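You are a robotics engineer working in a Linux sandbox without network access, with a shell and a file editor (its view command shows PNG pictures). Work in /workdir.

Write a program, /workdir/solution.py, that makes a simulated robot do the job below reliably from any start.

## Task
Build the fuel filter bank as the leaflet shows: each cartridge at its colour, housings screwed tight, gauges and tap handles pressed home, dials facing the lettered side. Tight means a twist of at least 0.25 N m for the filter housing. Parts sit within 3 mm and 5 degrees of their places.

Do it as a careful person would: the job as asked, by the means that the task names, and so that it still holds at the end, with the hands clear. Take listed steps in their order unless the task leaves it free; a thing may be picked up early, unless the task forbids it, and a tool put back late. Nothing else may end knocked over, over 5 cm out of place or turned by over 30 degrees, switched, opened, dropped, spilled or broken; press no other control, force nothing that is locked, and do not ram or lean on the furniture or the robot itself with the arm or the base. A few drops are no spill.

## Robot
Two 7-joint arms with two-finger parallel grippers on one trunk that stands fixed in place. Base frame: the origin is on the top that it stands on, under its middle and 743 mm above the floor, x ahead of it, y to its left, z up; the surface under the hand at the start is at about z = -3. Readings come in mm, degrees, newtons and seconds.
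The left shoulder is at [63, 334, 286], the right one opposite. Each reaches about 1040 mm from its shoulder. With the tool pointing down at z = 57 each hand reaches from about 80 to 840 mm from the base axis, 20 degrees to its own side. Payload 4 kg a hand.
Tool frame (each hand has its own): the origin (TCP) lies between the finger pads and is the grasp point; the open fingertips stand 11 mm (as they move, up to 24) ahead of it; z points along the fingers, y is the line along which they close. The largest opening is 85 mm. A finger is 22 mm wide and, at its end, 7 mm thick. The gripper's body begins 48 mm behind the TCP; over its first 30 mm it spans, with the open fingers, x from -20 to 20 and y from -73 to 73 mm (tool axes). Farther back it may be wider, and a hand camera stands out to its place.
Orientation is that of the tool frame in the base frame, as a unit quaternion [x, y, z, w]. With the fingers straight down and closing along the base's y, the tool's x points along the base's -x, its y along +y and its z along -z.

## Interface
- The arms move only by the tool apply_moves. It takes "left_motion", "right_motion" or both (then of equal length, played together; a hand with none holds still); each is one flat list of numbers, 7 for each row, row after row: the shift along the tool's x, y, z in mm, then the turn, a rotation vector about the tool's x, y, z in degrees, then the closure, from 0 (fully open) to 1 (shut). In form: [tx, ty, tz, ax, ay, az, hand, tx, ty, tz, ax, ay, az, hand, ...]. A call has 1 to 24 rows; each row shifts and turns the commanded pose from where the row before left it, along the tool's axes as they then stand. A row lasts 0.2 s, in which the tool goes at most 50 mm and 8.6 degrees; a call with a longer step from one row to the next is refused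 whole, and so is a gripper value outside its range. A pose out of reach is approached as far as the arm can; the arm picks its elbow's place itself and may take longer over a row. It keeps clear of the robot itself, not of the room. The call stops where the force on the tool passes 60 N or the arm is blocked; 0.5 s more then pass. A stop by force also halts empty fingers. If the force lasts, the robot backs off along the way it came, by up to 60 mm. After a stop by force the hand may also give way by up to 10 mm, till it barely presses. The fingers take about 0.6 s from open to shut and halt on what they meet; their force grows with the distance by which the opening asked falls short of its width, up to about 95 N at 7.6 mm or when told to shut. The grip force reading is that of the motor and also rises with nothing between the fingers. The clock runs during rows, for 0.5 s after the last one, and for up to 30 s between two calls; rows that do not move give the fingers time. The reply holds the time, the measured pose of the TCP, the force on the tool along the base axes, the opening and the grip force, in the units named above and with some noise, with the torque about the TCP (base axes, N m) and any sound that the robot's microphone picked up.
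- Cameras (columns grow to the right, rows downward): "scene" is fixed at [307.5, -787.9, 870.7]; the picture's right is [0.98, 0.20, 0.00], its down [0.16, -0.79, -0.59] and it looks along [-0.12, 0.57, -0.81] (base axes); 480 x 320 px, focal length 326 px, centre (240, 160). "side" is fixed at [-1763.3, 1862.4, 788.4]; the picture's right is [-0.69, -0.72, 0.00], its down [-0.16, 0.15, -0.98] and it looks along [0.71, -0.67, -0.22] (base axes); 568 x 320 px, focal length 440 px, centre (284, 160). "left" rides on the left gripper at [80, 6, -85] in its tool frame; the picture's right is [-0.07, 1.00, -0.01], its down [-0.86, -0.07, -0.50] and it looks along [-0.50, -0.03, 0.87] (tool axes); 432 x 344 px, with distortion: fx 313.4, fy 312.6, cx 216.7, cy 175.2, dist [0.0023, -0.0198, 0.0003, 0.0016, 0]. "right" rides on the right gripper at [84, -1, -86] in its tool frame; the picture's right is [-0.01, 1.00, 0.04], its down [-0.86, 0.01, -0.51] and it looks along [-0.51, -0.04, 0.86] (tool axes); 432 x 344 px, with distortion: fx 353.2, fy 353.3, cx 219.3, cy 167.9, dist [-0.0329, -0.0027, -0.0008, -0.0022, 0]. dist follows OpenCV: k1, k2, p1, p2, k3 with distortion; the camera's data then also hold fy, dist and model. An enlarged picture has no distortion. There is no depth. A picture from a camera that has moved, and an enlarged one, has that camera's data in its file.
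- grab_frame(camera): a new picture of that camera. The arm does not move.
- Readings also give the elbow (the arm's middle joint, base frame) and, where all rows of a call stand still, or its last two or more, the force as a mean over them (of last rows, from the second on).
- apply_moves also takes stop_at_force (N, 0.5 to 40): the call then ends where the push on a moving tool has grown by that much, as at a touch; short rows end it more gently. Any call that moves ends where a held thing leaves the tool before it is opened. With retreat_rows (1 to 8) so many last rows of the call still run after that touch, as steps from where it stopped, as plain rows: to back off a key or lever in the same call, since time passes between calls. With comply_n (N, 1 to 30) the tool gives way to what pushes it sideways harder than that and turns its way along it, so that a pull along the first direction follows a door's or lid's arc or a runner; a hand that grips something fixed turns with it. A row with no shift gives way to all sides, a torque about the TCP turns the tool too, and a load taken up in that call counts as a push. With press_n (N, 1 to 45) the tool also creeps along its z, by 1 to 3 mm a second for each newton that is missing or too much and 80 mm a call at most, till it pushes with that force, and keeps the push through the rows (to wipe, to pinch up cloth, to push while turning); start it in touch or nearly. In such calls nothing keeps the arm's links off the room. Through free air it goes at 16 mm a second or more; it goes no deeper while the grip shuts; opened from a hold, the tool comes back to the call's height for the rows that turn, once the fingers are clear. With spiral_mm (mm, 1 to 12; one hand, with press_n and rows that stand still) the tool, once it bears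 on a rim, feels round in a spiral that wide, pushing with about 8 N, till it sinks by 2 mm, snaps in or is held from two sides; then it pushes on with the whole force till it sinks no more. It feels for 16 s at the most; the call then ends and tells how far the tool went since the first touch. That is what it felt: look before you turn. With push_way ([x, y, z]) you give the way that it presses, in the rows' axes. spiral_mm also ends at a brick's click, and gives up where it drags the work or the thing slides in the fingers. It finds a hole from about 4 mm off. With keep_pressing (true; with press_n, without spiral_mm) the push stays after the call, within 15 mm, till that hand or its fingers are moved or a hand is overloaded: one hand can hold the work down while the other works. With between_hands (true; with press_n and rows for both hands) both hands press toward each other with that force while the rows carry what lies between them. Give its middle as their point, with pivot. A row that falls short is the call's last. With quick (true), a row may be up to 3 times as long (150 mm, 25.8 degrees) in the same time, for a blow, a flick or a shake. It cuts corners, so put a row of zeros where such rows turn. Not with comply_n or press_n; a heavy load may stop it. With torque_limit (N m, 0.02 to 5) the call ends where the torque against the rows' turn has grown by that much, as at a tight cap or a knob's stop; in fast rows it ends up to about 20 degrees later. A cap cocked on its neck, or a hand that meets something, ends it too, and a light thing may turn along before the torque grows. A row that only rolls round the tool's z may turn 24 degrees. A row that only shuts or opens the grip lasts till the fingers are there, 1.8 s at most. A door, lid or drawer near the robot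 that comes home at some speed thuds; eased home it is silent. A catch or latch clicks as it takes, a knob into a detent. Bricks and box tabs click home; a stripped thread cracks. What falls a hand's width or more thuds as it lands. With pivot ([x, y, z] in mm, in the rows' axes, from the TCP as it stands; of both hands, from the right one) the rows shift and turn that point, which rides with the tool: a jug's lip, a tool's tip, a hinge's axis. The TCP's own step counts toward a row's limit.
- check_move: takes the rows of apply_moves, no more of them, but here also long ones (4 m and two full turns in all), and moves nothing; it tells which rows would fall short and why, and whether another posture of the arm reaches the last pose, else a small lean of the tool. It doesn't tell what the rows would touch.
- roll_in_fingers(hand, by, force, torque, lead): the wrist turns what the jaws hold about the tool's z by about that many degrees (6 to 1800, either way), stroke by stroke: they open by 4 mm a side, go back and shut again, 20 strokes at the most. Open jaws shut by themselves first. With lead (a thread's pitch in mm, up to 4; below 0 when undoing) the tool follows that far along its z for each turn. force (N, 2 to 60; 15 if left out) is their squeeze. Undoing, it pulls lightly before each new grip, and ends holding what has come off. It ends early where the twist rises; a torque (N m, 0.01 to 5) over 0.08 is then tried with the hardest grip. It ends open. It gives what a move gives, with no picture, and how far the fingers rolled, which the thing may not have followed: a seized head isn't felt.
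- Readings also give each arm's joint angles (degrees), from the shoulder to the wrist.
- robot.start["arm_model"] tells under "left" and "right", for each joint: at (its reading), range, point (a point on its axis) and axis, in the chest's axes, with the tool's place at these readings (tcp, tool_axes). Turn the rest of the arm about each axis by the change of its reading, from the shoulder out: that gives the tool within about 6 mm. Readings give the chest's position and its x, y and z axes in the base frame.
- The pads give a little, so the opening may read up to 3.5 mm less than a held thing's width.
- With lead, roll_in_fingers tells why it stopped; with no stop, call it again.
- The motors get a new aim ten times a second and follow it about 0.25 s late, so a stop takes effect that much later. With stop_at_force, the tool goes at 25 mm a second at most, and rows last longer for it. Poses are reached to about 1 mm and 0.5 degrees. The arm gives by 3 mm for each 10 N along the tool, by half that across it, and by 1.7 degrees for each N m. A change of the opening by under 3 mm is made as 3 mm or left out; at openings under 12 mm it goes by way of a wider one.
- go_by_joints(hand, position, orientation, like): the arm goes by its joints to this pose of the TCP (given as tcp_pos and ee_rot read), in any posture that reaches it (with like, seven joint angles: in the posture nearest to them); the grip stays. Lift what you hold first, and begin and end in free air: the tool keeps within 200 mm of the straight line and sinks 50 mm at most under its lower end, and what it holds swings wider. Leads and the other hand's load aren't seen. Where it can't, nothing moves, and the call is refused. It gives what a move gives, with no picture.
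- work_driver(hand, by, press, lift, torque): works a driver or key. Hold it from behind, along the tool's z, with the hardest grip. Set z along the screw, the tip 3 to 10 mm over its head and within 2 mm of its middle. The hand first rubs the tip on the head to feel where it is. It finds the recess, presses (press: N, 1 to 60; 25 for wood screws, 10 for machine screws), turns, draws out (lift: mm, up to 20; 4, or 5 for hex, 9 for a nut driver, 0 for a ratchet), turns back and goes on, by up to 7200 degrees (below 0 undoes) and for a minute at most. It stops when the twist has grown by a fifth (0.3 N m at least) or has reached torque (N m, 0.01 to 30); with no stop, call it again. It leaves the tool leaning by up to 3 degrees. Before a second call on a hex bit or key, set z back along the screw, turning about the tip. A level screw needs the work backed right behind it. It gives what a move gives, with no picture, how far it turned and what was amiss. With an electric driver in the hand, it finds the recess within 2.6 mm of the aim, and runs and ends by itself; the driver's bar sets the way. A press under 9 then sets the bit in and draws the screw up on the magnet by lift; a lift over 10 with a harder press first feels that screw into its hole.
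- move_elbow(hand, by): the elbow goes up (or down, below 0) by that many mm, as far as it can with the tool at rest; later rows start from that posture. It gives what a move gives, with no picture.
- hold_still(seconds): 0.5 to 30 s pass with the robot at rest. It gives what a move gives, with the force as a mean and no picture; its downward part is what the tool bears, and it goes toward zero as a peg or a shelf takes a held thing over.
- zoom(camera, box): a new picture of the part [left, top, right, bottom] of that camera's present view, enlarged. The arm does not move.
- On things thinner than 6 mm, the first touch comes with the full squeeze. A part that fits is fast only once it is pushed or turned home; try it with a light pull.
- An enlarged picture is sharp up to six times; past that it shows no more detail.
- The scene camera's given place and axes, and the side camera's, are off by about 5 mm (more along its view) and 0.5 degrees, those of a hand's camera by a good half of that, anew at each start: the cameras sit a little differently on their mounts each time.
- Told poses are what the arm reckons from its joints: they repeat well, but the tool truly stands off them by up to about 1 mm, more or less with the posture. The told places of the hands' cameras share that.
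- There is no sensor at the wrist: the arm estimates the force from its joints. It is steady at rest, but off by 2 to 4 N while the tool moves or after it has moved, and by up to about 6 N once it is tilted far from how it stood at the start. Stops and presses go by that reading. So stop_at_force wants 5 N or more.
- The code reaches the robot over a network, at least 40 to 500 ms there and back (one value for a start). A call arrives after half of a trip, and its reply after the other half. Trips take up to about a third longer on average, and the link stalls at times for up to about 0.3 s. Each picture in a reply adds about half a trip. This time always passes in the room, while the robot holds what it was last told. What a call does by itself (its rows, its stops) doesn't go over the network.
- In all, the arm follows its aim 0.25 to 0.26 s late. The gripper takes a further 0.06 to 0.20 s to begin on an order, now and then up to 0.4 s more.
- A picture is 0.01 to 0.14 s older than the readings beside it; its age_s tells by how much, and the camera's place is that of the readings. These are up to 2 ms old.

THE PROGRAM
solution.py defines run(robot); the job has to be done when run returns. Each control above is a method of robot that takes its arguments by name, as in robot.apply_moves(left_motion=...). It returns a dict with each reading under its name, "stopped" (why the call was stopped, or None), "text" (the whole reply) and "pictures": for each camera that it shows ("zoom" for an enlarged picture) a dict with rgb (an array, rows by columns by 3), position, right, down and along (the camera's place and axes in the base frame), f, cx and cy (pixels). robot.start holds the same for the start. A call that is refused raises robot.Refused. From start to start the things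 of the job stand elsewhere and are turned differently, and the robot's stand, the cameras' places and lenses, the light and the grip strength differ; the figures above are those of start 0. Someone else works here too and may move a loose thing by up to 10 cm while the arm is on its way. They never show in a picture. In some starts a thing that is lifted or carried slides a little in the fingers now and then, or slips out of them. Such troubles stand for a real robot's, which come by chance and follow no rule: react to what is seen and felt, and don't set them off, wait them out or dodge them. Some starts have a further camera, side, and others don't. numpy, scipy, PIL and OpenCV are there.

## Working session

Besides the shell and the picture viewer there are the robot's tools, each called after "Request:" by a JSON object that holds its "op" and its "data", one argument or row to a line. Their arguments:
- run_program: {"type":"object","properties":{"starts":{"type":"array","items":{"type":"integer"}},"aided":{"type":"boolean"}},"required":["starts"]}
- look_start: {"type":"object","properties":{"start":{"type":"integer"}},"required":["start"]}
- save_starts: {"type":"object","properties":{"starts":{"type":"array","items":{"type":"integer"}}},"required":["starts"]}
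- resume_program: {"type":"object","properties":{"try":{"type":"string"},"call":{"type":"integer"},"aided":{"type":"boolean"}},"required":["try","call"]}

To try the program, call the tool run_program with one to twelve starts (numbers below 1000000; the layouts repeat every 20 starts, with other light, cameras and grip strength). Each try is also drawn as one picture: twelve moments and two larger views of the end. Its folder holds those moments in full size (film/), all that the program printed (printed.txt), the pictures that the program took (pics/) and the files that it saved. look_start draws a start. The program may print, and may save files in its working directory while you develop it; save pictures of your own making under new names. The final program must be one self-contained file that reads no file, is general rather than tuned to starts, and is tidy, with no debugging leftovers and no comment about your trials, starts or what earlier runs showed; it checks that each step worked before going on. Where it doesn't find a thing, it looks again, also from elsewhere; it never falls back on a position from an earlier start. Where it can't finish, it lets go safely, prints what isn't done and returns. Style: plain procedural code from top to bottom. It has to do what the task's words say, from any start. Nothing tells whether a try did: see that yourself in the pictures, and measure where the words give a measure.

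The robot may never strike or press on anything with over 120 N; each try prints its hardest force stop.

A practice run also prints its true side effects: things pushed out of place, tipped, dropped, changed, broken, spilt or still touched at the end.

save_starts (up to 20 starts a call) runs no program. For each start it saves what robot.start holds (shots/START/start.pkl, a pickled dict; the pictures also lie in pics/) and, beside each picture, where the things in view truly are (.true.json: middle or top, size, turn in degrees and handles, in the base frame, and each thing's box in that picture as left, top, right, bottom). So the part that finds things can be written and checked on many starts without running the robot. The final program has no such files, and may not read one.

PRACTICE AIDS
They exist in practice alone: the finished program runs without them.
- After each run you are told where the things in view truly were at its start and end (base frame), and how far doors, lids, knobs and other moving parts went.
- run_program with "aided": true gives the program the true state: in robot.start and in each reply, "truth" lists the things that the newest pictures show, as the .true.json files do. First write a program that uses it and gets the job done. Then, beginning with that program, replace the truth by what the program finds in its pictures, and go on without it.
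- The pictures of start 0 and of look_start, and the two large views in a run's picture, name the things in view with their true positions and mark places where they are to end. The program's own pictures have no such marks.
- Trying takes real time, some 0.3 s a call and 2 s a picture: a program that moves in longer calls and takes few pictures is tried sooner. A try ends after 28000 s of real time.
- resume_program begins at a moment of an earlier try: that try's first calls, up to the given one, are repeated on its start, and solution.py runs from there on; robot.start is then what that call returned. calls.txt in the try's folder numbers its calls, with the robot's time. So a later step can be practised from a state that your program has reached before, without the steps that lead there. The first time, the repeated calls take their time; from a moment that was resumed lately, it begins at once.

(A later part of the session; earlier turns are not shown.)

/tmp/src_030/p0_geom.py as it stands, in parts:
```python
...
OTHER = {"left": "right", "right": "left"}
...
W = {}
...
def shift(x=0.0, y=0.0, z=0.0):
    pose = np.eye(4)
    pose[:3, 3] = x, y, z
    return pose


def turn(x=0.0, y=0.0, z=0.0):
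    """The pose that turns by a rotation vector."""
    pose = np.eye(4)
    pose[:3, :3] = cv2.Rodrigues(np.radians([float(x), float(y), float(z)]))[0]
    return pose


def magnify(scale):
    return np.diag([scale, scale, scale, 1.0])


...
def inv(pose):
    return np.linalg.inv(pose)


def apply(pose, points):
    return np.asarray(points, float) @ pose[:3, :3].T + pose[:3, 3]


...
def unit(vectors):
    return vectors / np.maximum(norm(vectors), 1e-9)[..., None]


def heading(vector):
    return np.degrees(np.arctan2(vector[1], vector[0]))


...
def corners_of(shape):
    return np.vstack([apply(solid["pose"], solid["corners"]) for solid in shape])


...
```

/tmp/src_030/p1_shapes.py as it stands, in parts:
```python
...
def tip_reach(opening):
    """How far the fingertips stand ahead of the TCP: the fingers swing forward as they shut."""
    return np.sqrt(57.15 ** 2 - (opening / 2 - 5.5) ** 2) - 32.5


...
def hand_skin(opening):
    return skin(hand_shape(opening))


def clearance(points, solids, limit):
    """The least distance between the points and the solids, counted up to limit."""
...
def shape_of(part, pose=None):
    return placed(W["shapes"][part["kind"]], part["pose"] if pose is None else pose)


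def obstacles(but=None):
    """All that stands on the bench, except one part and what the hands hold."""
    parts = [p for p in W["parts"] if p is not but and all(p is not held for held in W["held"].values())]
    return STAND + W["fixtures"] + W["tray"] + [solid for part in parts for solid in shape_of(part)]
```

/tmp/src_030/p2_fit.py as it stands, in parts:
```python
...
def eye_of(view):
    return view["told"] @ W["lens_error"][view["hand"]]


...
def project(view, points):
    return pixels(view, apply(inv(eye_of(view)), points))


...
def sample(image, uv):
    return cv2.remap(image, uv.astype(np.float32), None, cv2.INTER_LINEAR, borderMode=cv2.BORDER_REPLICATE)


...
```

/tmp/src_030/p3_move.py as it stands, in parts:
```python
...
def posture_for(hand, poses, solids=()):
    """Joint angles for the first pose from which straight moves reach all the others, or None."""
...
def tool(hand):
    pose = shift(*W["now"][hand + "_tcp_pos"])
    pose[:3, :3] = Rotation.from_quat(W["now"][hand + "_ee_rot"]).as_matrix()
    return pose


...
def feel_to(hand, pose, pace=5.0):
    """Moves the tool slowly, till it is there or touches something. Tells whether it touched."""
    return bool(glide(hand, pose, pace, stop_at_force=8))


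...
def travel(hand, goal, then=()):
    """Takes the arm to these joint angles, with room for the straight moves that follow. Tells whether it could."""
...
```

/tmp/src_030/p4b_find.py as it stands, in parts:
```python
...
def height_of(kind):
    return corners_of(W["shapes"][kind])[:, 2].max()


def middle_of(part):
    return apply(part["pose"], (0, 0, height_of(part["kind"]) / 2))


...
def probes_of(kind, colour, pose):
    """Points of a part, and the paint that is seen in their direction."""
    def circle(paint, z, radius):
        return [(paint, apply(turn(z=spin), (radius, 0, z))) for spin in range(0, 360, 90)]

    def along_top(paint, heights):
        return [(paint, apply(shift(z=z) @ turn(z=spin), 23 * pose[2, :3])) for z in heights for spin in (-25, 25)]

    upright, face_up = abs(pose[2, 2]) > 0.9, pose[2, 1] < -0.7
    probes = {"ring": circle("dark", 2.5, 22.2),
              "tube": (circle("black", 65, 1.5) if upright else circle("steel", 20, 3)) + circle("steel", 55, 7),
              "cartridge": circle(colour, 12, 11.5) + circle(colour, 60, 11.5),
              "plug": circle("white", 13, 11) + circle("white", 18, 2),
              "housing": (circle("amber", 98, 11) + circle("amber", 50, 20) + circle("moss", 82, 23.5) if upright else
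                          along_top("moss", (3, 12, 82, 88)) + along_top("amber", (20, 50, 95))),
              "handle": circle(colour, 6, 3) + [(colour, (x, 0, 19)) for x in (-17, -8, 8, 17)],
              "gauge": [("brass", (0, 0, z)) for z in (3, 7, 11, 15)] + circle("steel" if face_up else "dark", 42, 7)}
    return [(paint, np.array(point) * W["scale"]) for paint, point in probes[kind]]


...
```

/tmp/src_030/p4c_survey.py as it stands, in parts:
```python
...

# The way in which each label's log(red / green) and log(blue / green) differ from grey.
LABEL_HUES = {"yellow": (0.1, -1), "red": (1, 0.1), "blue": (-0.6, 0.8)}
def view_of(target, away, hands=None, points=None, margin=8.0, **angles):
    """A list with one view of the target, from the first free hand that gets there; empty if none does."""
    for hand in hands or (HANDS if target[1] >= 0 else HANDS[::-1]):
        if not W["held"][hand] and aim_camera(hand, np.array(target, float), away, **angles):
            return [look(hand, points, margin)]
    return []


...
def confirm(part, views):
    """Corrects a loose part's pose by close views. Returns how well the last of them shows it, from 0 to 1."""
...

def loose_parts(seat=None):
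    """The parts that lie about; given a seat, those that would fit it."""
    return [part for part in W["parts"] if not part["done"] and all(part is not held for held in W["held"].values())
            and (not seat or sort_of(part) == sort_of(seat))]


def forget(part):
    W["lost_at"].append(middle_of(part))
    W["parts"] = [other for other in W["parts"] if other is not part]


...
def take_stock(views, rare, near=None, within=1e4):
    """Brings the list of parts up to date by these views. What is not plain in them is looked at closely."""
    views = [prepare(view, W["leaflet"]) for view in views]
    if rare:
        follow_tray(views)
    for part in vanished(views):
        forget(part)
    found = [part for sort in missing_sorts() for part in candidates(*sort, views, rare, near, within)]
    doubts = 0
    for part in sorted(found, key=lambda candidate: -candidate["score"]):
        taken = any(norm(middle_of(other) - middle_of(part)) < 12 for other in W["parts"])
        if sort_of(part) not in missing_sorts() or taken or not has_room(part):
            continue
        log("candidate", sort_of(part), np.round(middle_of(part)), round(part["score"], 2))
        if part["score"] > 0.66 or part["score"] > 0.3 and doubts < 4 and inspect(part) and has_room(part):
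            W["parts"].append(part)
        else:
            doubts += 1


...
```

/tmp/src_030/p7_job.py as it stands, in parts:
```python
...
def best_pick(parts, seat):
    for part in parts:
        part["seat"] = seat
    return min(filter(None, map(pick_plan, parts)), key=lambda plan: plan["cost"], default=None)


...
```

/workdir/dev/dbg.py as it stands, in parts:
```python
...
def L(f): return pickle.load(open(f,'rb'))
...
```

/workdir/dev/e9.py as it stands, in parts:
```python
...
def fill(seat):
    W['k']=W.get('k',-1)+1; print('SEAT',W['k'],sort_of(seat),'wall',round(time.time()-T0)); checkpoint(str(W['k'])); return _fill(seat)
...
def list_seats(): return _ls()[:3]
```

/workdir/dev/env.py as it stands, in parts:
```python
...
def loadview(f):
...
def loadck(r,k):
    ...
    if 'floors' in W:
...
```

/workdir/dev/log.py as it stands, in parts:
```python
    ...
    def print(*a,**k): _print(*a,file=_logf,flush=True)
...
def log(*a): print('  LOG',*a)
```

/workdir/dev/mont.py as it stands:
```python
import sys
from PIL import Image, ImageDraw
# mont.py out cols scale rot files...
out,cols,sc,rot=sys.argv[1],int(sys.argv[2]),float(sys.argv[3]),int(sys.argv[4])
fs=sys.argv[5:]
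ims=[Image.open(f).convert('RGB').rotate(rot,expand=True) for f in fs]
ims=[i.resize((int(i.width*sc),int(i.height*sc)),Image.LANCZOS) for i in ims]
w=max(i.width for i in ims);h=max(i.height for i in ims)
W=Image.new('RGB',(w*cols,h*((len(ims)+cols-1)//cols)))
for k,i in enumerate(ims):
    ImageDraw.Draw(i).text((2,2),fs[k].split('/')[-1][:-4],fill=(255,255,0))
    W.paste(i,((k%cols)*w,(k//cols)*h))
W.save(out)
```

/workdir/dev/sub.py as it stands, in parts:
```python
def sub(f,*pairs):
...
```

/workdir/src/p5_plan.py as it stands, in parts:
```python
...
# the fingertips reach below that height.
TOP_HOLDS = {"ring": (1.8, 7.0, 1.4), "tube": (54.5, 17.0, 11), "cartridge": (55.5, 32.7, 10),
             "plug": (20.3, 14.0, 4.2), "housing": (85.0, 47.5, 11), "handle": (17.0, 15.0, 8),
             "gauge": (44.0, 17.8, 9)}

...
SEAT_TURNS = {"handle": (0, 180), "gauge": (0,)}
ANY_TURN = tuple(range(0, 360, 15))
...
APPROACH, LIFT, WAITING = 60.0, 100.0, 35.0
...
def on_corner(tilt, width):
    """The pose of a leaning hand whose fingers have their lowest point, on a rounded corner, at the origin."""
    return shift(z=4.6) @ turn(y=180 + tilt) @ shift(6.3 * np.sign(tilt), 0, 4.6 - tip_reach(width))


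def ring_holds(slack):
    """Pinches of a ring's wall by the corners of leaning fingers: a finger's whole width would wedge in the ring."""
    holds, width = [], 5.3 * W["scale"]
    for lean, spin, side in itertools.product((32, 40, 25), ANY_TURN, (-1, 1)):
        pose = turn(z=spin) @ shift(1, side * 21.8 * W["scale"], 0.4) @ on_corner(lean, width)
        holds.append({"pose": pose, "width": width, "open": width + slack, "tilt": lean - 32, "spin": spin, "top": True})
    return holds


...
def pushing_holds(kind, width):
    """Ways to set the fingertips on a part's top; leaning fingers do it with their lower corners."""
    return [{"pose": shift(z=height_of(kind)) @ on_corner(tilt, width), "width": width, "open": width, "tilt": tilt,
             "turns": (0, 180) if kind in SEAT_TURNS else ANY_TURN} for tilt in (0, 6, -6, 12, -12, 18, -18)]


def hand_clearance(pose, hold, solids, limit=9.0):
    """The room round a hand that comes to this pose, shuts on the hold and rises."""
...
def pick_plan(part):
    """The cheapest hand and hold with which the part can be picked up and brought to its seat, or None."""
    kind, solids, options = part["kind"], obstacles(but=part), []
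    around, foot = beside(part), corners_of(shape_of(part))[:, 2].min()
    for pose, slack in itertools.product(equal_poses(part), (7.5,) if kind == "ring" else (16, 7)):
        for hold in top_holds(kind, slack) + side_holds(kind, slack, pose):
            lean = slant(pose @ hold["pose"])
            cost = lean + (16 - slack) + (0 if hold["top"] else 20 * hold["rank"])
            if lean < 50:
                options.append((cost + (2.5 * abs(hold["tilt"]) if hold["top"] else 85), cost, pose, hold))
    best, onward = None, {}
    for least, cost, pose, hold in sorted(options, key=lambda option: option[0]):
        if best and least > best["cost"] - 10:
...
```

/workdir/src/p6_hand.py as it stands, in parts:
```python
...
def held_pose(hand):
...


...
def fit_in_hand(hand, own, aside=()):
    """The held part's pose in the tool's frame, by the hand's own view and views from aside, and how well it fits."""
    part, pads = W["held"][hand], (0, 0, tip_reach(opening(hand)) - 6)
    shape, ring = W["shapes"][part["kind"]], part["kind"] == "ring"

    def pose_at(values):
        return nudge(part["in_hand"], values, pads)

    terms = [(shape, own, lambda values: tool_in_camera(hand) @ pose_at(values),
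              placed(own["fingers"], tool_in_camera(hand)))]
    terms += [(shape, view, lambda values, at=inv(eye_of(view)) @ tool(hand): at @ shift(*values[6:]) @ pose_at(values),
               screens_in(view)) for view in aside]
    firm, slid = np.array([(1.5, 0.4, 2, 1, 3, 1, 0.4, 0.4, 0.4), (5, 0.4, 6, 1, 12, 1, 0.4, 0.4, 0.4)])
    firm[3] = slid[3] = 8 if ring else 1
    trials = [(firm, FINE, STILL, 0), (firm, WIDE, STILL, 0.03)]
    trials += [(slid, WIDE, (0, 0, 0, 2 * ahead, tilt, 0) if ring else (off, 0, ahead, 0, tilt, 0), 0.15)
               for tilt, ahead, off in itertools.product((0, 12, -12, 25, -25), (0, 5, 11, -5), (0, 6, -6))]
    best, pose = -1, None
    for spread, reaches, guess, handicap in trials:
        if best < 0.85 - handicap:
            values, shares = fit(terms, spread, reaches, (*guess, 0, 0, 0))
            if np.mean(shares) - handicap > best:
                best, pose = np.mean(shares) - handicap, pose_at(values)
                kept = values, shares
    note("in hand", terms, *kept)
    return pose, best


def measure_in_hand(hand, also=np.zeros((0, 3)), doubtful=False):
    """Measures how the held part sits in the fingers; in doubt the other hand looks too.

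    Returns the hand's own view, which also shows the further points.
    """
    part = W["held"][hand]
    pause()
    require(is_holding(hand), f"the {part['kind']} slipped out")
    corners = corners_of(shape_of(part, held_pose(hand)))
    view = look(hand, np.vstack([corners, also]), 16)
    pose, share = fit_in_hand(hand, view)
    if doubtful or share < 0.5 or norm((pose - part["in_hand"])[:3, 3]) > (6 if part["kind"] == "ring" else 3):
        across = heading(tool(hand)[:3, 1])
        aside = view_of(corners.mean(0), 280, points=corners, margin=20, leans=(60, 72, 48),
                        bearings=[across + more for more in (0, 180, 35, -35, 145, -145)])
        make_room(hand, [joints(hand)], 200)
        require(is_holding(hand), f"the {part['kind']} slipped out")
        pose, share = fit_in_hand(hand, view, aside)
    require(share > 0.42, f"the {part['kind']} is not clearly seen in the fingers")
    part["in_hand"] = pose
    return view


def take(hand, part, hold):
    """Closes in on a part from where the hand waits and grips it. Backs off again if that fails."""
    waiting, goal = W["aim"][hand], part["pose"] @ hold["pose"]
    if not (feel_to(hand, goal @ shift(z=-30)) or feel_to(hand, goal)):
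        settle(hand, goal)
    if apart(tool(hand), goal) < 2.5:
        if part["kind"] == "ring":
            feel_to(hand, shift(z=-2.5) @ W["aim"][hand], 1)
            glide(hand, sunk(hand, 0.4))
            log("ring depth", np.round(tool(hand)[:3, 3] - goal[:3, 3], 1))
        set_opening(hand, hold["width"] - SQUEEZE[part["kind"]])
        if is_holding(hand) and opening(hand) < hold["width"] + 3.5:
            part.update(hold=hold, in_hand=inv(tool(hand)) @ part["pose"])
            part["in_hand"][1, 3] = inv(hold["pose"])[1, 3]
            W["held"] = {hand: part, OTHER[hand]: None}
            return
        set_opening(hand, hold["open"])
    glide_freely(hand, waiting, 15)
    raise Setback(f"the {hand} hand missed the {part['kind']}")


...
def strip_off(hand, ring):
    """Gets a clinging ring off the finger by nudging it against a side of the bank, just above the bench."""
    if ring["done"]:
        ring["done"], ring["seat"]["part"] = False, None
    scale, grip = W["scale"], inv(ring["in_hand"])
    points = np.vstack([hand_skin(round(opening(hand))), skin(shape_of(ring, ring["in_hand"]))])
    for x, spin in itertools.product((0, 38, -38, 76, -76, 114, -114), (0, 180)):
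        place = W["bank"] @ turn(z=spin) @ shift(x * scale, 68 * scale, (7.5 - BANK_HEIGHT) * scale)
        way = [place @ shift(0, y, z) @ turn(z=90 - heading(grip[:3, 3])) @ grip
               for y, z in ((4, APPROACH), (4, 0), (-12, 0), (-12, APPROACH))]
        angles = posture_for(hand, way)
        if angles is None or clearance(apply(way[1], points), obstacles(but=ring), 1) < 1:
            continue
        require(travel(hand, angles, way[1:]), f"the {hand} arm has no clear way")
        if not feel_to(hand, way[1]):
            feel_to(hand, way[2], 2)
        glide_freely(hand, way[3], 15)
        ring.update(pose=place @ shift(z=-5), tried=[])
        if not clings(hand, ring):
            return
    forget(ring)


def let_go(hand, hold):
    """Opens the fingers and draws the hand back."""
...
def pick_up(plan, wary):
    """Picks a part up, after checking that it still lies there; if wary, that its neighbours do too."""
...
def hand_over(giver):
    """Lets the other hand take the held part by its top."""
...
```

View /tmp/m.png

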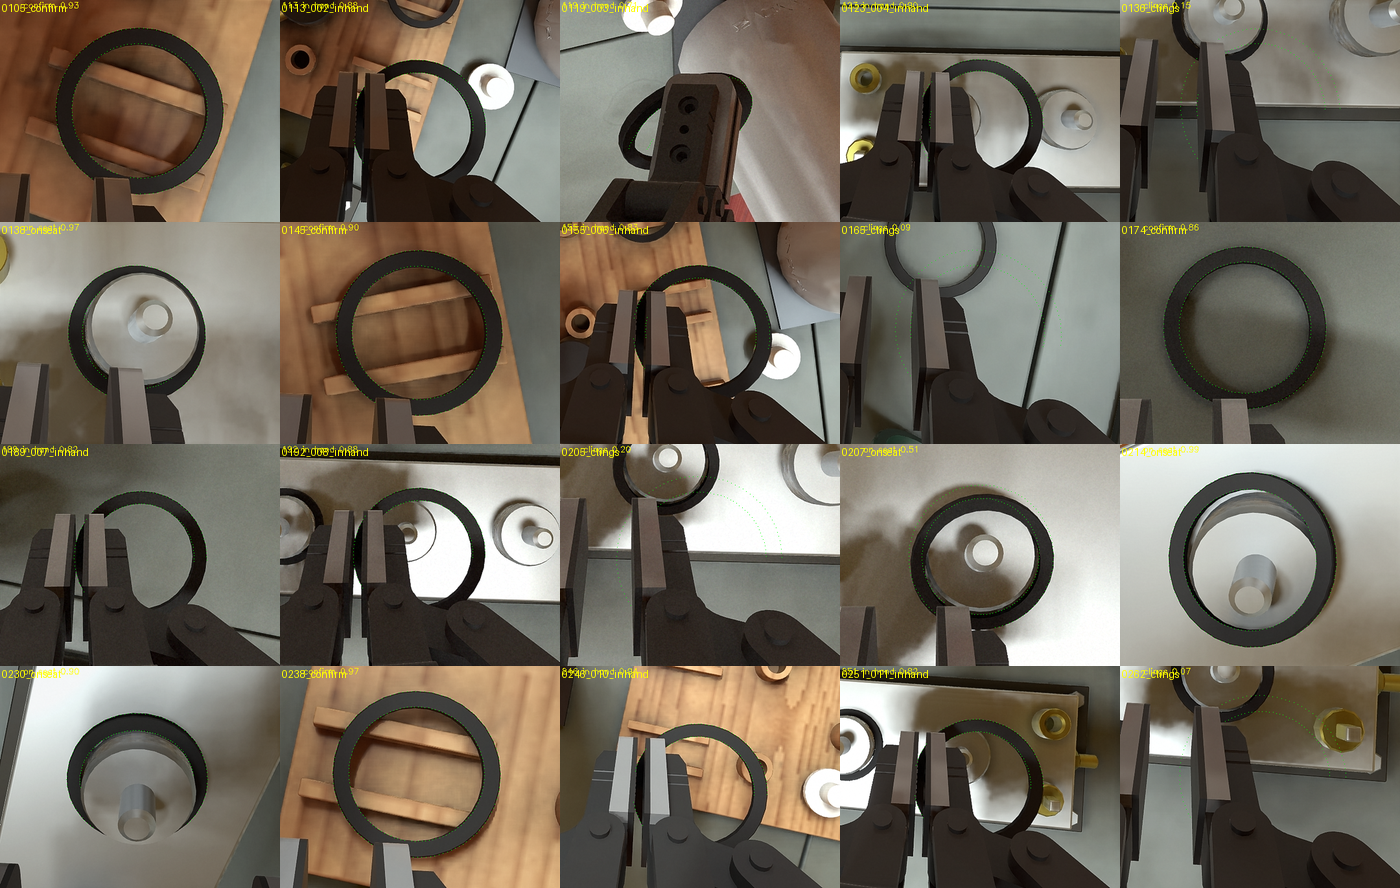

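```bash
cd /workdir && grep -B1 "LOG felt\|LOG touched" runs/030_start59/log.txt | grep "LOG" | tr -d '\n' | sed 's/LOG//g'; echo; grep "LOG wind" runs/030_start59/log.txt | tail -4 | cut -c1-260; grep "STOP" runs/030_start59/log.txt | grep -v "push on\|torque\|twist" | cut -c1-260
cat > /tmp/t2.py <<'E'
exec(open('/workdir/dev/env.py').read())
for d in sorted(glob.glob('/workdir/runs/0[23][046]_start*')):
    if not os.path.exists(d+'/ck_0.pkl'): continue
    loadck(os.path.basename(d),0); out=[]
    for f in sorted(glob.glob(d+'/views/*.part')):
        part,pose=L(f)
        if part['kind']!='gauge': continue
        v=loadview(f[:-4]+'pkl'); eye=unit(apply(inv(pose),eye_of(v)[:3,3])-(0,0,42))
        if abs(eye[1])<0.25: continue
        pts=apply(pose@magnify(W['scale']),[(12*np.cos(a),9*np.sign(eye[1]),41.7+12*np.sin(a)) for a in np.arange(0,6.28,0.2)])
        g=np.median(sample(v['rgb'],project(v,pts)[None])[0],0)
        b=np.median(sample(v['rgb'],project(v,apply(pose@magnify(W['scale']),[(x,0,z) for x in(-3,0,3) for z in (5,10,16,20)]))[None])[0],0)
        out.append(f"({eye[1]:.1f} {g[1]:.0f} br{b[0]:.0f} m{np.median(v['rgb'][...,1]):.0f})")
    print(d[-11:],*out[:5])
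E
python3 /tmp/t2.py
```

```text
   touched ring [ 0.4  0.1 -0.3]   felt ring [ 0.2  0.3 -0.5]   touched ring [ 0.   0.4 -0.8]   felt ring [ 0.   0.4 -0.9]   touched ring [-0.4  0.6 13.4]   felt ring [-0.1  0.6 12.8]   touched plug [ 0.1  1.  -0.3]   felt plug [ 2.1  2.  -0.7]   touched plug [-0.2  0.7 -0.1]   felt plug [ 2.1  1.  -0.6]   touched plug [ 0.4 -0.3 -0.2]   felt plug [ 2.8 -0.5 -0.5]   touched housing [-0.3  0.3 -0.6]   felt housing [-0.3  0.3 -0.6]   touched housing [ 0.5 -0.  -0.5]   felt housing [ 0.5 -0.  -0.5]   touched housing [ 0.  -0.7 -0.7]   felt housing [ 0.  -0.7 -0.7]   touched handle [-0.4 -0.1  0.4]   felt handle [-0.3 -0.1  0.2]   touched handle [0.1 0.4 0.1]   felt handle [-0.   0.5 -0.1]   touched gauge [0.4 0.7 1.2]   felt gauge [2.  1.9 0.4]   touched gauge [-0.   0.3  1.1]   felt gauge [1.8 3.9 0. ]
  LOG wind 1080.0 None [0.15, -0.02, 0.04] [0.7, -10.1, 1.0]
  LOG wind 1125.0 None [0.13, 0.17, 0.03] [1.9, -9.3, 3.8]
  LOG wind 1170.0 None [0.23, -0.09, 0.0] [3.0, -8.4, 1.1]
  LOG wind 1215.0 stopped in row 14 (left hand): the torque grew by the amount asked; the commanded pose is now the measured one [0.35, -0.14, 0.35] [1.3, 1.6, 2.5]
   #120 t292.4 apply l {'stop_at_force': 8} p[220.1, 101.7, 35.7] F[-0.9, -1.2, 1.4] M[0.3, -0.12, 0.07] w13.5 g0.0 STOP stopped in row 4 (left hand): the force on the tool changed by as much as was asked; the commanded pose now lies on the row's line, as far 
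   #145 t335.8 apply l {'stop_at_force': 8} p[238.0, 437.1, 70.4] F[-1.4, -0.7, 1.1] M[0.3, -0.39, -0.09] w31.2 g0.0 STOP stopped in row 7 (left hand): the force on the tool changed by as much as was asked; the commanded pose now lies on the row's line, as far
   #148 t340.2 apply l {'stop_at_force': 8} p[238.5, 437.3, 55.9] F[-0.7, -0.1, 0.1] M[0.0, -0.28, 0.03] w43.2 g0.0 STOP stopped in row 9 (left hand): the force on the tool changed by as much as was asked; the commanded pose now lies on the row's line, as far 
   #165 t368.4 apply r {'stop_at_force': 8} p[258.2, 43.3, 35.5] F[1.2, 1.5, -0.2] M[-0.31, 0.07, -0.05] w13.5 g0.1 STOP stopped in row 4 (right hand): the force on the tool changed by as much as was asked; the commanded pose now lies on the row's line, as far
   #195 t414.9 apply r {'stop_at_force': 8} p[251.9, 359.0, 70.4] F[-0.6, 0.9, 0.6] M[-0.14, -0.07, 0.22] w31.2 g0.6 STOP stopped in row 8 (right hand): the force on the tool changed by as much as was asked; the commanded pose now lies on the row's line, as fa
   #255 t517.9 apply r {'stop_at_force': 8} p[252.7, 277.9, 71.5] F[0.1, 0.6, 1.2] M[-0.25, 0.13, 0.21] w31.2 g0.5 STOP stopped in row 8 (right hand): the force on the tool changed by as much as was asked; the commanded pose now lies on the row's line, as far 
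   #258 t521.3 apply r {'stop_at_force': 8} p[252.1, 278.7, 69.0] F[-0.6, 1.3, 1.5] M[-0.17, 0.13, 0.2] w42.4 g0.9 STOP stopped in row 5 (right hand): the force on the tool changed by as much as was asked; the commanded pose now lies on the row's line, as far 
   #292 t587.3 apply l {'stop_at_force': 8} p[243.2, 436.2, 114.9] F[0.4, -1.5, 1.5] M[0.23, 0.08, 0.12] w17.9 g19.3 STOP stopped in row 5 (left hand): the force on the tool changed by as much as was asked; the commanded pose now lies on the row's line, as far
   #409 t770.6 apply l {'stop_at_force': 8} p[248.8, 357.3, 117.3] F[-0.1, 0.2, 1.3] M[0.09, -0.11, -0.13] w34.3 g18.7 STOP stopped in row 22 (left hand): the force on the tool changed by as much as was asked; the commanded pose now lies on the row's line, as 
   #470 t868.4 apply l {'stop_at_force': 8} p[241.3, 436.6, 146.7] F[-0.2, -1.3, 0.4] M[0.24, -0.22, -0.07] w14.0 g19.4 STOP stopped in row 3 (left hand): the force on the tool changed by as much as was asked; the commanded pose now lies on the row's line, as 
   #483 t887.4 apply l {'stop_at_force': 8} p[242.6, 438.4, 151.6] F[0.9, 0.1, 2.0] M[0.04, -0.09, -0.03] w0.0 g41.3 STOP stopped in row 9 (left hand): the force on the tool changed by as much as was asked; the commanded pose now lies on the row's line, as far
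   #509 t936.3 apply l {'stop_at_force': 8} p[247.5, 357.0, 149.6] F[-0.3, -1.0, 1.7] M[0.25, -0.3, 0.08] w14.3 g20.9 STOP stopped in row 7 (left hand): the force on the tool changed by as much as was asked; the commanded pose now lies on the row's line, as fa
   #523 t975.4 apply l {'stop_at_force': 8} p[247.3, 358.5, 151.7] F[0.2, 0.0, 2.4] M[0.23, -0.05, 0.05] w0.0 g37.1 STOP stopped in row 9 (left hand): the force on the tool changed by as much as was asked; the commanded pose now lies on the row's line, as far 
   #572 t1074.2 apply l {'stop_at_force': 8} p[252.2, 277.7, 148.2] F[1.8, 0.3, 2.2] M[0.17, 0.0, -0.14] w14.3 g19.4 STOP stopped in row 3 (left hand): the force on the tool changed by as much as was asked; the commanded pose now lies on the row's line, as far
   #585 t1093.0 apply l {'stop_at_force': 8} p[252.9, 277.8, 151.6] F[2.3, -0.8, 2.9] M[0.32, 0.21, -0.01] w0.0 g36.5 STOP stopped in row 9 (left hand): the force on the tool changed by as much as was asked; the commanded pose now lies on the row's line, as fa
   #615 t1173.1 apply l {'stop_at_force': 8} p[399.9, 284.4, 28.2] F[0.2, -0.4, 3.0] M[0.21, -0.11, 0.04] w49.7 g19.9 STOP stopped in row 13 (left hand): the force on the tool changed by as much as was asked; the commanded pose now lies on the row's line, as f
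   #670 t1296.0 apply l {'stop_at_force': 8} p[242.8, 436.0, 138.2] F[1.2, -1.4, 3.2] M[0.2, 0.24, -0.01] w49.1 g19.7 STOP stopped in row 2 (left hand): the force on the tool changed by as much as was asked; the commanded pose now lies on the row's line, as fa
   #698 t1450.6 apply l {'stop_at_force': 8} p[242.2, 437.7, 160.1] F[0.6, -0.7, 1.4] M[0.25, 0.03, 0.09] w0.0 g40.7 STOP stopped in row 9 (left hand): the force on the tool changed by as much as was asked; the commanded pose now lies on the row's line, as far
   #745 t1576.6 apply r {'stop_at_force': 8} p[246.2, 356.1, 138.8] F[-0.5, -0.1, 1.0] M[-0.05, -0.08, -0.01] w49.1 g19.2 STOP stopped in row 2 (right hand): the force on the tool changed by as much as was asked; the commanded pose now lies on the row's line, 
   #895 t1938.0 apply l {'stop_at_force': 8} p[248.0, 357.7, 160.2] F[1.2, 1.2, 3.9] M[-0.11, 0.1, 0.0] w0.0 g38.4 STOP stopped in row 9 (left hand): the force on the tool changed by as much as was asked; the commanded pose now lies on the row's line, as far a
   #947 t2034.9 apply r {'stop_at_force': 8} p[252.9, 277.4, 139.2] F[1.5, 0.9, 1.8] M[-0.13, 0.09, 0.11] w49.7 g19.9 STOP stopped in row 2 (right hand): the force on the tool changed by as much as was asked; the commanded pose now lies on the row's line, as f
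   #996 t2243.9 apply l {'stop_at_force': 8} p[399.1, 259.8, 18.0] F[0.2, -0.3, 3.7] M[0.3, 0.21, 0.06] w44.7 g50.3 STOP stopped in row 13 (left hand): the force on the tool changed by as much as was asked; the commanded pose now lies on the row's line, as far
   #1045 t2344.4 apply l {'stop_at_force': 8} p[213.2, 497.3, 87.9] F[0.2, 0.6, 1.6] M[0.12, 0.09, -0.02] w15.6 g39.2 STOP stopped in row 6 (left hand): the force on the tool changed by as much as was asked; the commanded pose now lies on the row's line, as fa
   #1047 t2348.8 apply l {'press_n': 12, 'push_way': [-0.0932858062993323, 0.00018402723603092724, 0.9956393546244844], 'spiral_mm': 3} p[214.1, 496.8, 76.8] F[0.6, 0.8, 3.2] M[0.1, 0.06, 0.09] w15.6 g39.3 STOP stopped in row 6 (left hand): it sank and bears a
   #1059 t2376.7 apply l {'stop_at_force': 8} p[213.2, 495.1, 91.3] F[-1.6, 1.5, 3.9] M[-0.07, -0.21, 0.05] w0.0 g41.1 STOP stopped in row 7 (left hand): the force on the tool changed by as much as was asked; the commanded pose now lies on the row's line, as f
   #1117 t2475.3 apply r {'stop_at_force': 8} p[231.0, 217.6, 91.0] F[-0.7, 0.3, 0.8] M[-0.17, -0.1, 0.18] w0.0 g36.3 STOP stopped in row 9 (right hand): the force on the tool changed by as much as was asked; the commanded pose now lies on the row's line, as f
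   #1164 t2555.4 apply l {'stop_at_force': 8} p[264.6, 498.3, 96.2] F[-2.0, 1.0, 3.9] M[-0.32, -0.16, 0.15] w19.5 g39.0 STOP stopped in row 3 (left hand): the force on the tool changed by as much as was asked; the commanded pose now lies on the row's line, as 
   #1176 t2572.8 apply l {'stop_at_force': 8} p[264.5, 499.0, 121.1] F[2.1, 1.5, 5.3] M[-0.14, 0.22, -0.03] w0.0 g38.3 STOP stopped in row 8 (left hand): the force on the tool changed by as much as was asked; the commanded pose now lies on the row's line, as f
   #1178 t2575.7 apply l {'press_n': 45, 'push_way': [-0.0011830902036334056, -0.007110532000891317, 0.9999740199786367]} p[266.1, 500.2, 120.3] F[-1.0, 0.1, 6.5] M[-0.1, -0.17, -0.07] w0.0 g37.7 STOP stopped in row 3 (left hand): the force on the tool passed 
   #1232 t2684.4 apply r {'stop_at_force': 8} p[281.4, 220.6, 121.0] F[1.0, 1.0, 0.0] M[-0.11, -0.05, 0.06] w0.0 g38.9 STOP stopped in row 9 (right hand): the force on the tool changed by as much as was asked; the commanded pose now lies on the row's line, as 
/020_start0
020_start21
020_start22
020_start23
020_start24
024_start23 (0.9 41 br130 m84) (0.9 41 br102 m84) (0.9 40 br139 m77) (0.4 106 br92 m75)
024_start27 (0.9 46 br146 m102) (0.9 34 br116 m84)
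024_start29 (0.9 31 br73 m63) (0.9 41 br111 m68) (0.7 51 br78 m68)
024_start31 (0.9 42 br140 m89) (0.9 46 br166 m105) (0.9 46 br158 m84) (0.9 35 br134 m76) (0.9 52 br182 m92)
024_start33
024_start34 (0.9 46 br108 m106) (0.9 58 br136 m110) (0.8 44 br156 m105) (0.8 52 br168 m105) (0.7 40 br144 m105)
024_start35 (0.9 40 br165 m92) (0.9 42 br128 m108)
024_start36
024_start37 (0.8 35 br139 m99) (0.9 29 br142 m97) (0.5 21 br111 m94)
026_start33 (0.9 104 br113 m104) (0.8 118 br138 m122)
026_start35 (0.9 62 br160 m105) (1.0 43 br113 m73) (0.8 26 br106 m68)
026_start36 (0.9 54 br92 m78) (0.9 59 br85 m66) (0.9 70 br93 m83)
026_start38 (0.9 99 br129 m113) (0.9 51 br120 m116)
026_start39 (0.9 71 br153 m111)
026_start40 (0.9 72 br84 m90) (1.0 28 br86 m84)
026_start42 (0.9 52 br118 m104) (0.9 37 br122 m94) (0.8 61 br126 m83)
026_start44 (0.9 45 br134 m110) (0.9 46 br136 m116)
026_start48 (0.8 23 br106 m79) (0.9 44 br133 m119) (0.9 33 br114 m107)
030_start41 (0.9 44 br146 m81) (0.9 22 br98 m56) (0.9 26 br100 m79) (0.9 23 br96 m80)
030_start43 (0.9 89 br164 m120) (0.8 64 br172 m125) (0.3 170 br151 m142)
030_start45
030_start46 (0.9 34 br128 m101) (0.9 40 br113 m97)
030_start47 (0.9 43 br126 m68) (0.9 31 br105 m84) (0.9 23 br88 m63)
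030_start49 (0.9 48 br142 m91) (0.8 84 br124 m109)
030_start50 (1.0 44 br121 m87) (1.0 21 br137 m58) (0.9 66 br84 m94)
030_start51 (0.9 73 br150 m103) (0.9 72 br86 m92) (0.9 111 br96 m116) (0.9 43 br135 m105) (0.9 51 br108 m107)
030_start59 (1.0 52 br112 m109) (0.9 25 br108 m81)
```

```bash
cd /workdir && cat > /tmp/ed.py <<'E'
exec(open('/workdir/dev/sub.py').read())
sub('src/p5_plan.py','''    """The pose of a leaning hand whose fingers have their lowest point, on a rounded corner, at the origin."""
    return shift(z=4.6) @ turn(y=180 + tilt) @ shift(6.3 * np.sign(tilt), 0, 4.6 - tip_reach(width))''',
'''    """The pose of a hand that has its fingertips at the origin; if it leans, their lower corners."""
    return turn(y=180 + tilt) @ shift(10.9 * np.sign(tilt), 0, -tip_reach(width))''',
'''    holds, width = [], 5.3 * W["scale"]
    for lean, spin, side in itertools.product((32, 40, 25), ANY_TURN, (-1, 1)):
        pose = turn(z=spin) @ shift(1, side * 21.8 * W["scale"], 0.4) @ on_corner(lean, width)
        holds.append({"pose": pose, "width": width, "open": width + slack, "tilt": lean - 32, "spin": spin, "top": True})
    return holds''','''    width, radius = 5 * W["scale"], 22 * W["scale"]
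    return [{"pose": turn(z=spin) @ shift(1.5, side * radius, 0.4) @ on_corner(tilt, width), "width": width,
             "open": width + slack, "tilt": tilt, "spin": spin, "top": True}
            for tilt, spin, side in itertools.product((32, 40, 47), ANY_TURN, (-1, 1))]''',
'''TOP_HOLDS = {"ring": (1.8, 7.0, 1.4), "tube": (54.5, 17.0, 11), "cartridge": (55.5, 32.7, 10),
             "plug": (20.3, 14.0, 4.2), "housing": (85.0, 47.5, 11), "handle": (17.0, 15.0, 8),
             "gauge": (44.0, 17.8, 9)}''','''TOP_HOLDS = {"tube": (54.5, 17.0, 11), "cartridge": (55.5, 32.7, 10), "plug": (20.3, 14.0, 4.2),
             "housing": (85.0, 47.5, 11), "handle": (17.0, 15.0, 8), "gauge": (44.0, 17.8, 9)}''','(7.5,) if kind','(8,) if kind',
'''    return [{"pose": shift(z=height_of(kind)) @ on_corner(tilt, width), "width": width, "open": width, "tilt": tilt,
             "turns": (0, 180) if kind in SEAT_TURNS else ANY_TURN} for tilt in (0, 6, -6, 12, -12, 18, -18)]''',
'''    return [{"pose": shift(2 * np.sign(tilt), 0, height_of(kind)) @ on_corner(tilt, width), "width": width,
             "open": width, "tilt": tilt, "turns": (0, 180) if kind in SEAT_TURNS else ANY_TURN}
            for tilt in (0, 6, -6, 12, -12, 18, -18)]''')
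sub('src/p6_hand.py','shift(z=-2.5) @ W["aim"][hand], 1)','shift(z=-2.2) @ W["aim"][hand], 1)',
'''    firm[3] = slid[3] = 8 if ring else 1
''','''    if part["kind"] == "ring":
        firm[:4] = slid[:4] = 4, 0.6, 3, 8
''','''    shape, ring = W["shapes"][part["kind"]], part["kind"] == "ring"
''','''    shape = W["shapes"][part["kind"]]
''','(0, 0, 0, 2 * ahead, tilt, 0) if ring else (off, 0, ahead, 0, tilt, 0)','(off, 0, ahead, 0, tilt, 0)','(6 if part["kind"] == "ring" else 3)','(8 if part["kind"] == "ring" else 3)',
'''    scale, grip = W["scale"], inv(ring["in_hand"])
''','''    scale, grip = W["scale"], inv(ring["in_hand"])
    grip = turn(z=90 - heading(-ring["in_hand"][1, 3] * grip[:3, 1])) @ grip
    lying = [solid for part in loose_parts() if part is not ring for solid in shape_of(part)]
''','''        way = [place @ shift(0, y, z) @ turn(z=90 - heading(grip[:3, 3])) @ grip
               for y, z in ((4, APPROACH), (4, 0), (-12, 0), (-12, APPROACH))]
        angles = posture_for(hand, way)
        if angles is None or clearance(apply(way[1], points), obstacles(but=ring), 1) < 1:
            continue
''','''        way = [place @ shift(0, y, z) @ grip for y, z in ((4, APPROACH), (4, 0), (-12, 0), (-12, APPROACH))]
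        if clearance(place[None, :3, 3], lying, 35) < 35 or clearance(apply(way[1], points), obstacles(ring), 1) < 1:
            continue
        angles = posture_for(hand, way)
        if angles is None:
            continue
''')
sub('src/p4b_find.py','circle("steel" if face_up else "dark", 42, 7)','circle("paper" if face_up else "dark", 42, 7)')
sub('src/p4c_survey.py','''def loose_parts(''','''def find_dial(gauge):
    """Looks at one face of a gauge, and turns its pose so that the printed face is the dial: the back is plain."""
    across, lying = heading(gauge["pose"][:3, 1]), abs(gauge["pose"][2, 1]) > 0.7
    for view in view_of(middle_of(gauge), 300, points=corners_of(shape_of(gauge)),
                        leans=(22, 12) if lying else (55, 40), bearings=across + BOTH_SIDES):
        if confirm(gauge, [view]) > 0.5:
            side = np.sign((inv(gauge["pose"]) @ eye_of(view))[1, 3])
            face = [(x, 9 * side, 41.7 + z) for x in range(-15, 16) for z in range(-15, 16) if np.hypot(x, z) < 15]
            uv = project(view, apply(gauge["pose"] @ magnify(W["scale"]), face))
            contrast = np.hypot(*(sample(slope, uv[None])[0, :, 1] for slope in view["slopes"]))
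            log("dial", side, np.round(np.percentile(contrast, (50, 80, 90, 95)), 1))
            if (np.percentile(contrast, 90) > 8) != (side < 0):
                gauge["pose"] = gauge["pose"] @ turn(z=180)


def loose_parts(''','''            W["parts"].append(part)
        else:''','''            W["parts"].append(part)
            if part["kind"] == "gauge":
                find_dial(part)
        else:''','''# The way in which each label's''','''# Bearings from which a flat thing's two faces are seen, counted from the normal of one of them.
BOTH_SIDES = np.array([0, 180, 35, -35, 145, -145])

# The way in which each label's''')
sub('src/p6_hand.py','''        across = heading(tool(hand)[:3, 1])
''','','bearings=[across + more for more in (0, 180, 35, -35, 145, -145)])','bearings=heading(tool(hand)[:3, 1]) + BOTH_SIDES)')
E
python3 /tmp/ed.py
cat > dev/e8.py <<'E'
def run(robot):
    d,k='030_start45',0
    W.update(L(f'/workdir/runs/{d}/ck_{k}.pkl')); st=L(f'/workdir/runs/{d}/start.pkl'); pickle.dump(st,open('start.pkl','wb'))
    W.update(robot=robot,now={**st,**robot.start}); robot.start=st
    seats=list_seats()[17:]
    for seat,how in zip(seats,('up','rim')):
        plan=best_pick(loose_parts(seat),seat); part=plan['part']; find_dial(part); pick_up(plan,False); h=plan['hand']
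        if not plan['hold']['top']: hand_over(h); h=OTHER[h]
        # drop it leaning, so that it comes to lie dial up or on its rim
        for spin in range(0,360,30):
            p=shift(400,-30,W['bench']+(8 if how=='up' else 5))@turn(z=spin)@(turn(x=-35) if how=='up' else turn(y=55))@inv(part['in_hand'])
            a=posture_for(h,[shift(z=60)@p,p])
            if a is not None and hand_clearance(p,part['hold'],obstacles())>5 and apply(p,hand_skin(30))[:,2].min()>W['bench']+3: break
            p=p@part['in_hand']@turn(z=180)@inv(part['in_hand']); a=posture_for(h,[shift(z=60)@p,p])
            if how=='rim' and a is not None and hand_clearance(p,part['hold'],obstacles())>5 and apply(p,hand_skin(30))[:,2].min()>W['bench']+3: break
        travel(h,a); feel_to(h,p); part['pose']=held_pose(h); let_go(h,part['hold']); forget(part)
        fill(seat)
    _print(''.join(l[:150]+'\n' for l in open('log.txt') if l.startswith(('Setb','No ','  LOG dial','  LOG PLAN'))))
E
bash dev/mk.sh dev/e8.py
```

```text
(no output)
```

Request:
{"op": "resume_program", "data": {
  "try": "030_start45",
  "call": 99
}}

```text
start 45: the program ran to its end; ended at 699 s after 210 calls; force stops 0; side effects: none; picture: runs/032_start45/film.png
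truly, at the start (base frame, mm): seal ring middle [189.0, -248.0, 16.0], turned -73.0 degrees; core tube middle [376.0, -263.0, 39.0], turned 127.0 degrees; coarse cartridge middle [194.0, 248.0, 30.0], turned -150.0 degrees; end plug middle [329.0, -199.0, 10.0], turned 122.0 degrees; seal ring middle [187.0, -315.0, 16.0], turned -92.0 degrees; core tube middle [349.0, -342.0, 39.0], turned 175.0 degrees; medium cartridge middle [296.0, 202.0, 30.0], turned 41.0 degrees; end plug middle [125.0, -268.0, 10.0], turned -26.0 degrees; seal ring middle [194.0, -386.0, 16.0], turned 100.0 degrees; core tube middle [357.0, -374.0, 39.0], turned -78.0 degrees; fine cartridge middle [189.0, 503.0, 30.0], turned 170.0 degrees; end plug middle [296.0, -393.0, 19.0], turned 21.0 degrees; filter housing middle [333.0, 398.0, 21.0], turned -100.0 degrees; filter housing middle [455.0, 324.0, 21.0], turned 110.0 degrees; filter housing middle [417.0, 133.0, 21.0], turned -116.0 degrees; pressure gauge middle [270.0, -281.0, 16.0], turned -49.0 degrees
truly, at the end (base frame, mm): seal ring middle [189.0, -248.0, 16.0], turned -73.0 degrees; core tube middle [376.0, -263.0, 39.0], turned 127.0 degrees; coarse cartridge middle [194.0, 248.0, 30.0], turned -150.0 degrees; end plug middle [329.0, -199.0, 10.0], turned 122.0 degrees; seal ring middle [187.0, -315.0, 16.0], turned -92.0 degrees; core tube middle [349.0, -342.0, 39.0], turned 175.0 degrees; medium cartridge middle [296.0, 202.0, 30.0], turned 41.0 degrees; end plug middle [125.0, -268.0, 10.0], turned -26.0 degrees; seal ring middle [194.0, -386.0, 16.0], turned 100.0 degrees; core tube middle [357.0, -374.0, 39.0], turned -78.0 degrees; fine cartridge middle [189.0, 503.0, 30.0], turned 170.0 degrees; end plug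 middle [296.0, -393.0, 19.0], turned 21.0 degrees; filter housing middle [333.0, 398.0, 21.0], turned -100.0 degrees; filter housing middle [455.0, 324.0, 21.0], turned 110.0 degrees; filter housing middle [417.0, 133.0, 21.0], turned -116.0 degrees; pressure gauge middle [267.0, -142.0, 65.0], turned -97.0 degrees
  LOG dial 1.0 [0.2 0.4 0.5 0.5]

  LOG dial -1.0 [ 0.1  5.5 23.8 31.6]

  LOG PLAN ('gauge', None) left 113 [394. -22.   7.] {'width': np.float64(39.1), 'open': np.float64(55.1), 'tilt': -90, 'spin': 90, 'top': 0, 'rank': 
  LOG dial 1.0 [0.2 0.3 0.4 0.5]

  LOG dial 1.0 [ 0.7  7.  22.4 31.7]

  LOG PLAN ('gauge', None) left 120 [390. -53.  12.] {'width': np.float64(17.9), 'open': np.float64(33.9), 'tilt': -24, 'spin': 180, 'top': 1}
```

```bash
cd /workdir && grep -v "^   #\|LOG still" runs/032_start45/log.txt | cut -c1-170 | grep -v "LOG tray"; cd runs/032_start45/fits; python3 /workdir/dev/mont.py /tmp/m.png 5 0.65 0 $(ls | grep  "confirm\|onseat" | head -20)
```

```text
  LOG confirm gauge [ 446. -349.    5.] [0.92] [0.2 0.  0.6] [-0.  0.  0.]
  LOG dial 1.0 [0.2 0.4 0.5 0.5]
  LOG confirm gauge [ 446. -349.    5.] [0.92] [ 0.  -0.1  0.4] [ 0. -0.  0.]
  FIT in hand [ 0.01  0.06  0.26 -0.03 -0.34 -0.21  0.    0.    0.  ] [0.86]
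  FIT in hand [-0.22  0.    0.27  0.02 -0.72  0.09  0.    0.    0.  ] [0.91]
  LOG handover 0.42 [ 0.2 -0.7  0.2]
  FIT in hand [-0.35  0.04  1.28 -0.63  0.15  0.37  0.    0.    0.  ] [0.92]
  LOG candidate ('gauge', None) [393. -23.   6.] 0.73
  LOG confirm gauge [393. -23.   6.] [0.91, 0.89, 0.93] [1.1 0.4 0.7] [ 0.  0. -2.]
  LOG dial -1.0 [ 0.1  5.5 23.8 31.6]
  LOG PLAN ('gauge', None) left 113 [394. -22.   7.] {'width': np.float64(39.1), 'open': np.float64(55.1), 'tilt': -90, 'spin': 90, 'top': 0, 'rank': 0.0}
  LOG confirm gauge [394. -22.   7.] [0.9, 0.89, 0.89] [-0.3  0.1  0.1] [ 0.  0. -0.]
  FIT in hand [-0.34 -0.18  1.51 -0.04 -0.58  0.22  0.    0.    0.  ] [0.86]
  FIT in hand [-0.31 -0.04  0.53 -0.02 -0.69 -0.1   0.    0.    0.  ] [0.91]
  LOG handover 0.56 [-0.5  0.7  0.9]
  FIT in hand [-0.91  0.25  1.73 -0.95  0.39  0.42  0.    0.    0.  ] [0.94]
  FIT in hand [-0.12  0.01  0.1   0.05  0.13  0.19  0.    0.    0.  ] [0.84]
  FIT seat [0.13 0.13 0.02] [0.96]
  LOG lowered gauge [0.2 0.2 1.9]
  LOG pushed gauge [-0.4  0.3  0.9]
  LOG on seat gauge [0.3 0.1 1. ] [-0.1 -0.1  0.8] 0.88
  LOG touched gauge [-0.1  0.3  0.9]
  LOG felt gauge [0.  0.2 0.4]
  LOG confirm gauge [ 271. -282.   14.] [0.54, 0.45, 0.94] [-1.2  0.9  0.7] [-0.  0.  7.]
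  LOG dial 1.0 [0.2 0.3 0.4 0.5]
  LOG confirm gauge [ 271. -282.   14.] [0.91] [-1.1  0.8  0.8] [-0.  0.  7.]
  FIT in hand [-0.43 -0.04 -0.04 -0.13 -1.03  0.49  0.    0.    0.  ] [0.9]
  FIT in hand [-0.16 -0.    0.19 -0.05 -0.33  0.18  0.    0.    0.  ] [0.88]
  LOG handover 0.79 [ 0.2 -0.9  0.2]
  FIT in hand [-1.04  0.05  1.21  1.06 -0.21  0.13  0.    0.    0.  ] [0.85]
  LOG candidate ('gauge', None) [391. -53.  12.] 0.77
  LOG confirm gauge [391. -53.  12.] [0.8, 0.8, 0.8, 0.87] [-0.3 -0.1 -0.2] [ 0.  2. -1.]
  LOG dial 1.0 [ 0.7  7.  22.4 31.7]
  LOG PLAN ('gauge', None) left 120 [390. -53.  12.] {'width': np.float64(17.9), 'open': np.float64(33.9), 'tilt': -24, 'spin': 180, 'top': 1}
  LOG confirm gauge [390. -53.  12.] [0.91] [ 0.2  0.5 -0.5] [0. 0. 0.]
  FIT in hand [-0.35 -0.04  0.21  0.03  0.27 -0.49  0.    0.    0.  ] [0.92]
  FIT in hand [-0.1  -0.09 -0.06  0.02 -0.13 -0.04  0.    0.    0.  ] [0.89]
  FIT seat [-0.27  0.91  0.14] [0.89]
  LOG lowered gauge [ 0.4 -0.2  1.7]
  LOG pushed gauge [0.4 0.3 0.7]
  LOG on seat gauge [-0.4  0.8  1.3] [-0.1  0.3 -0.1] 0.94
  LOG touched gauge [-0.4 -0.5  0.6]
  LOG felt gauge [-0.3 -0.3  0.1]
```

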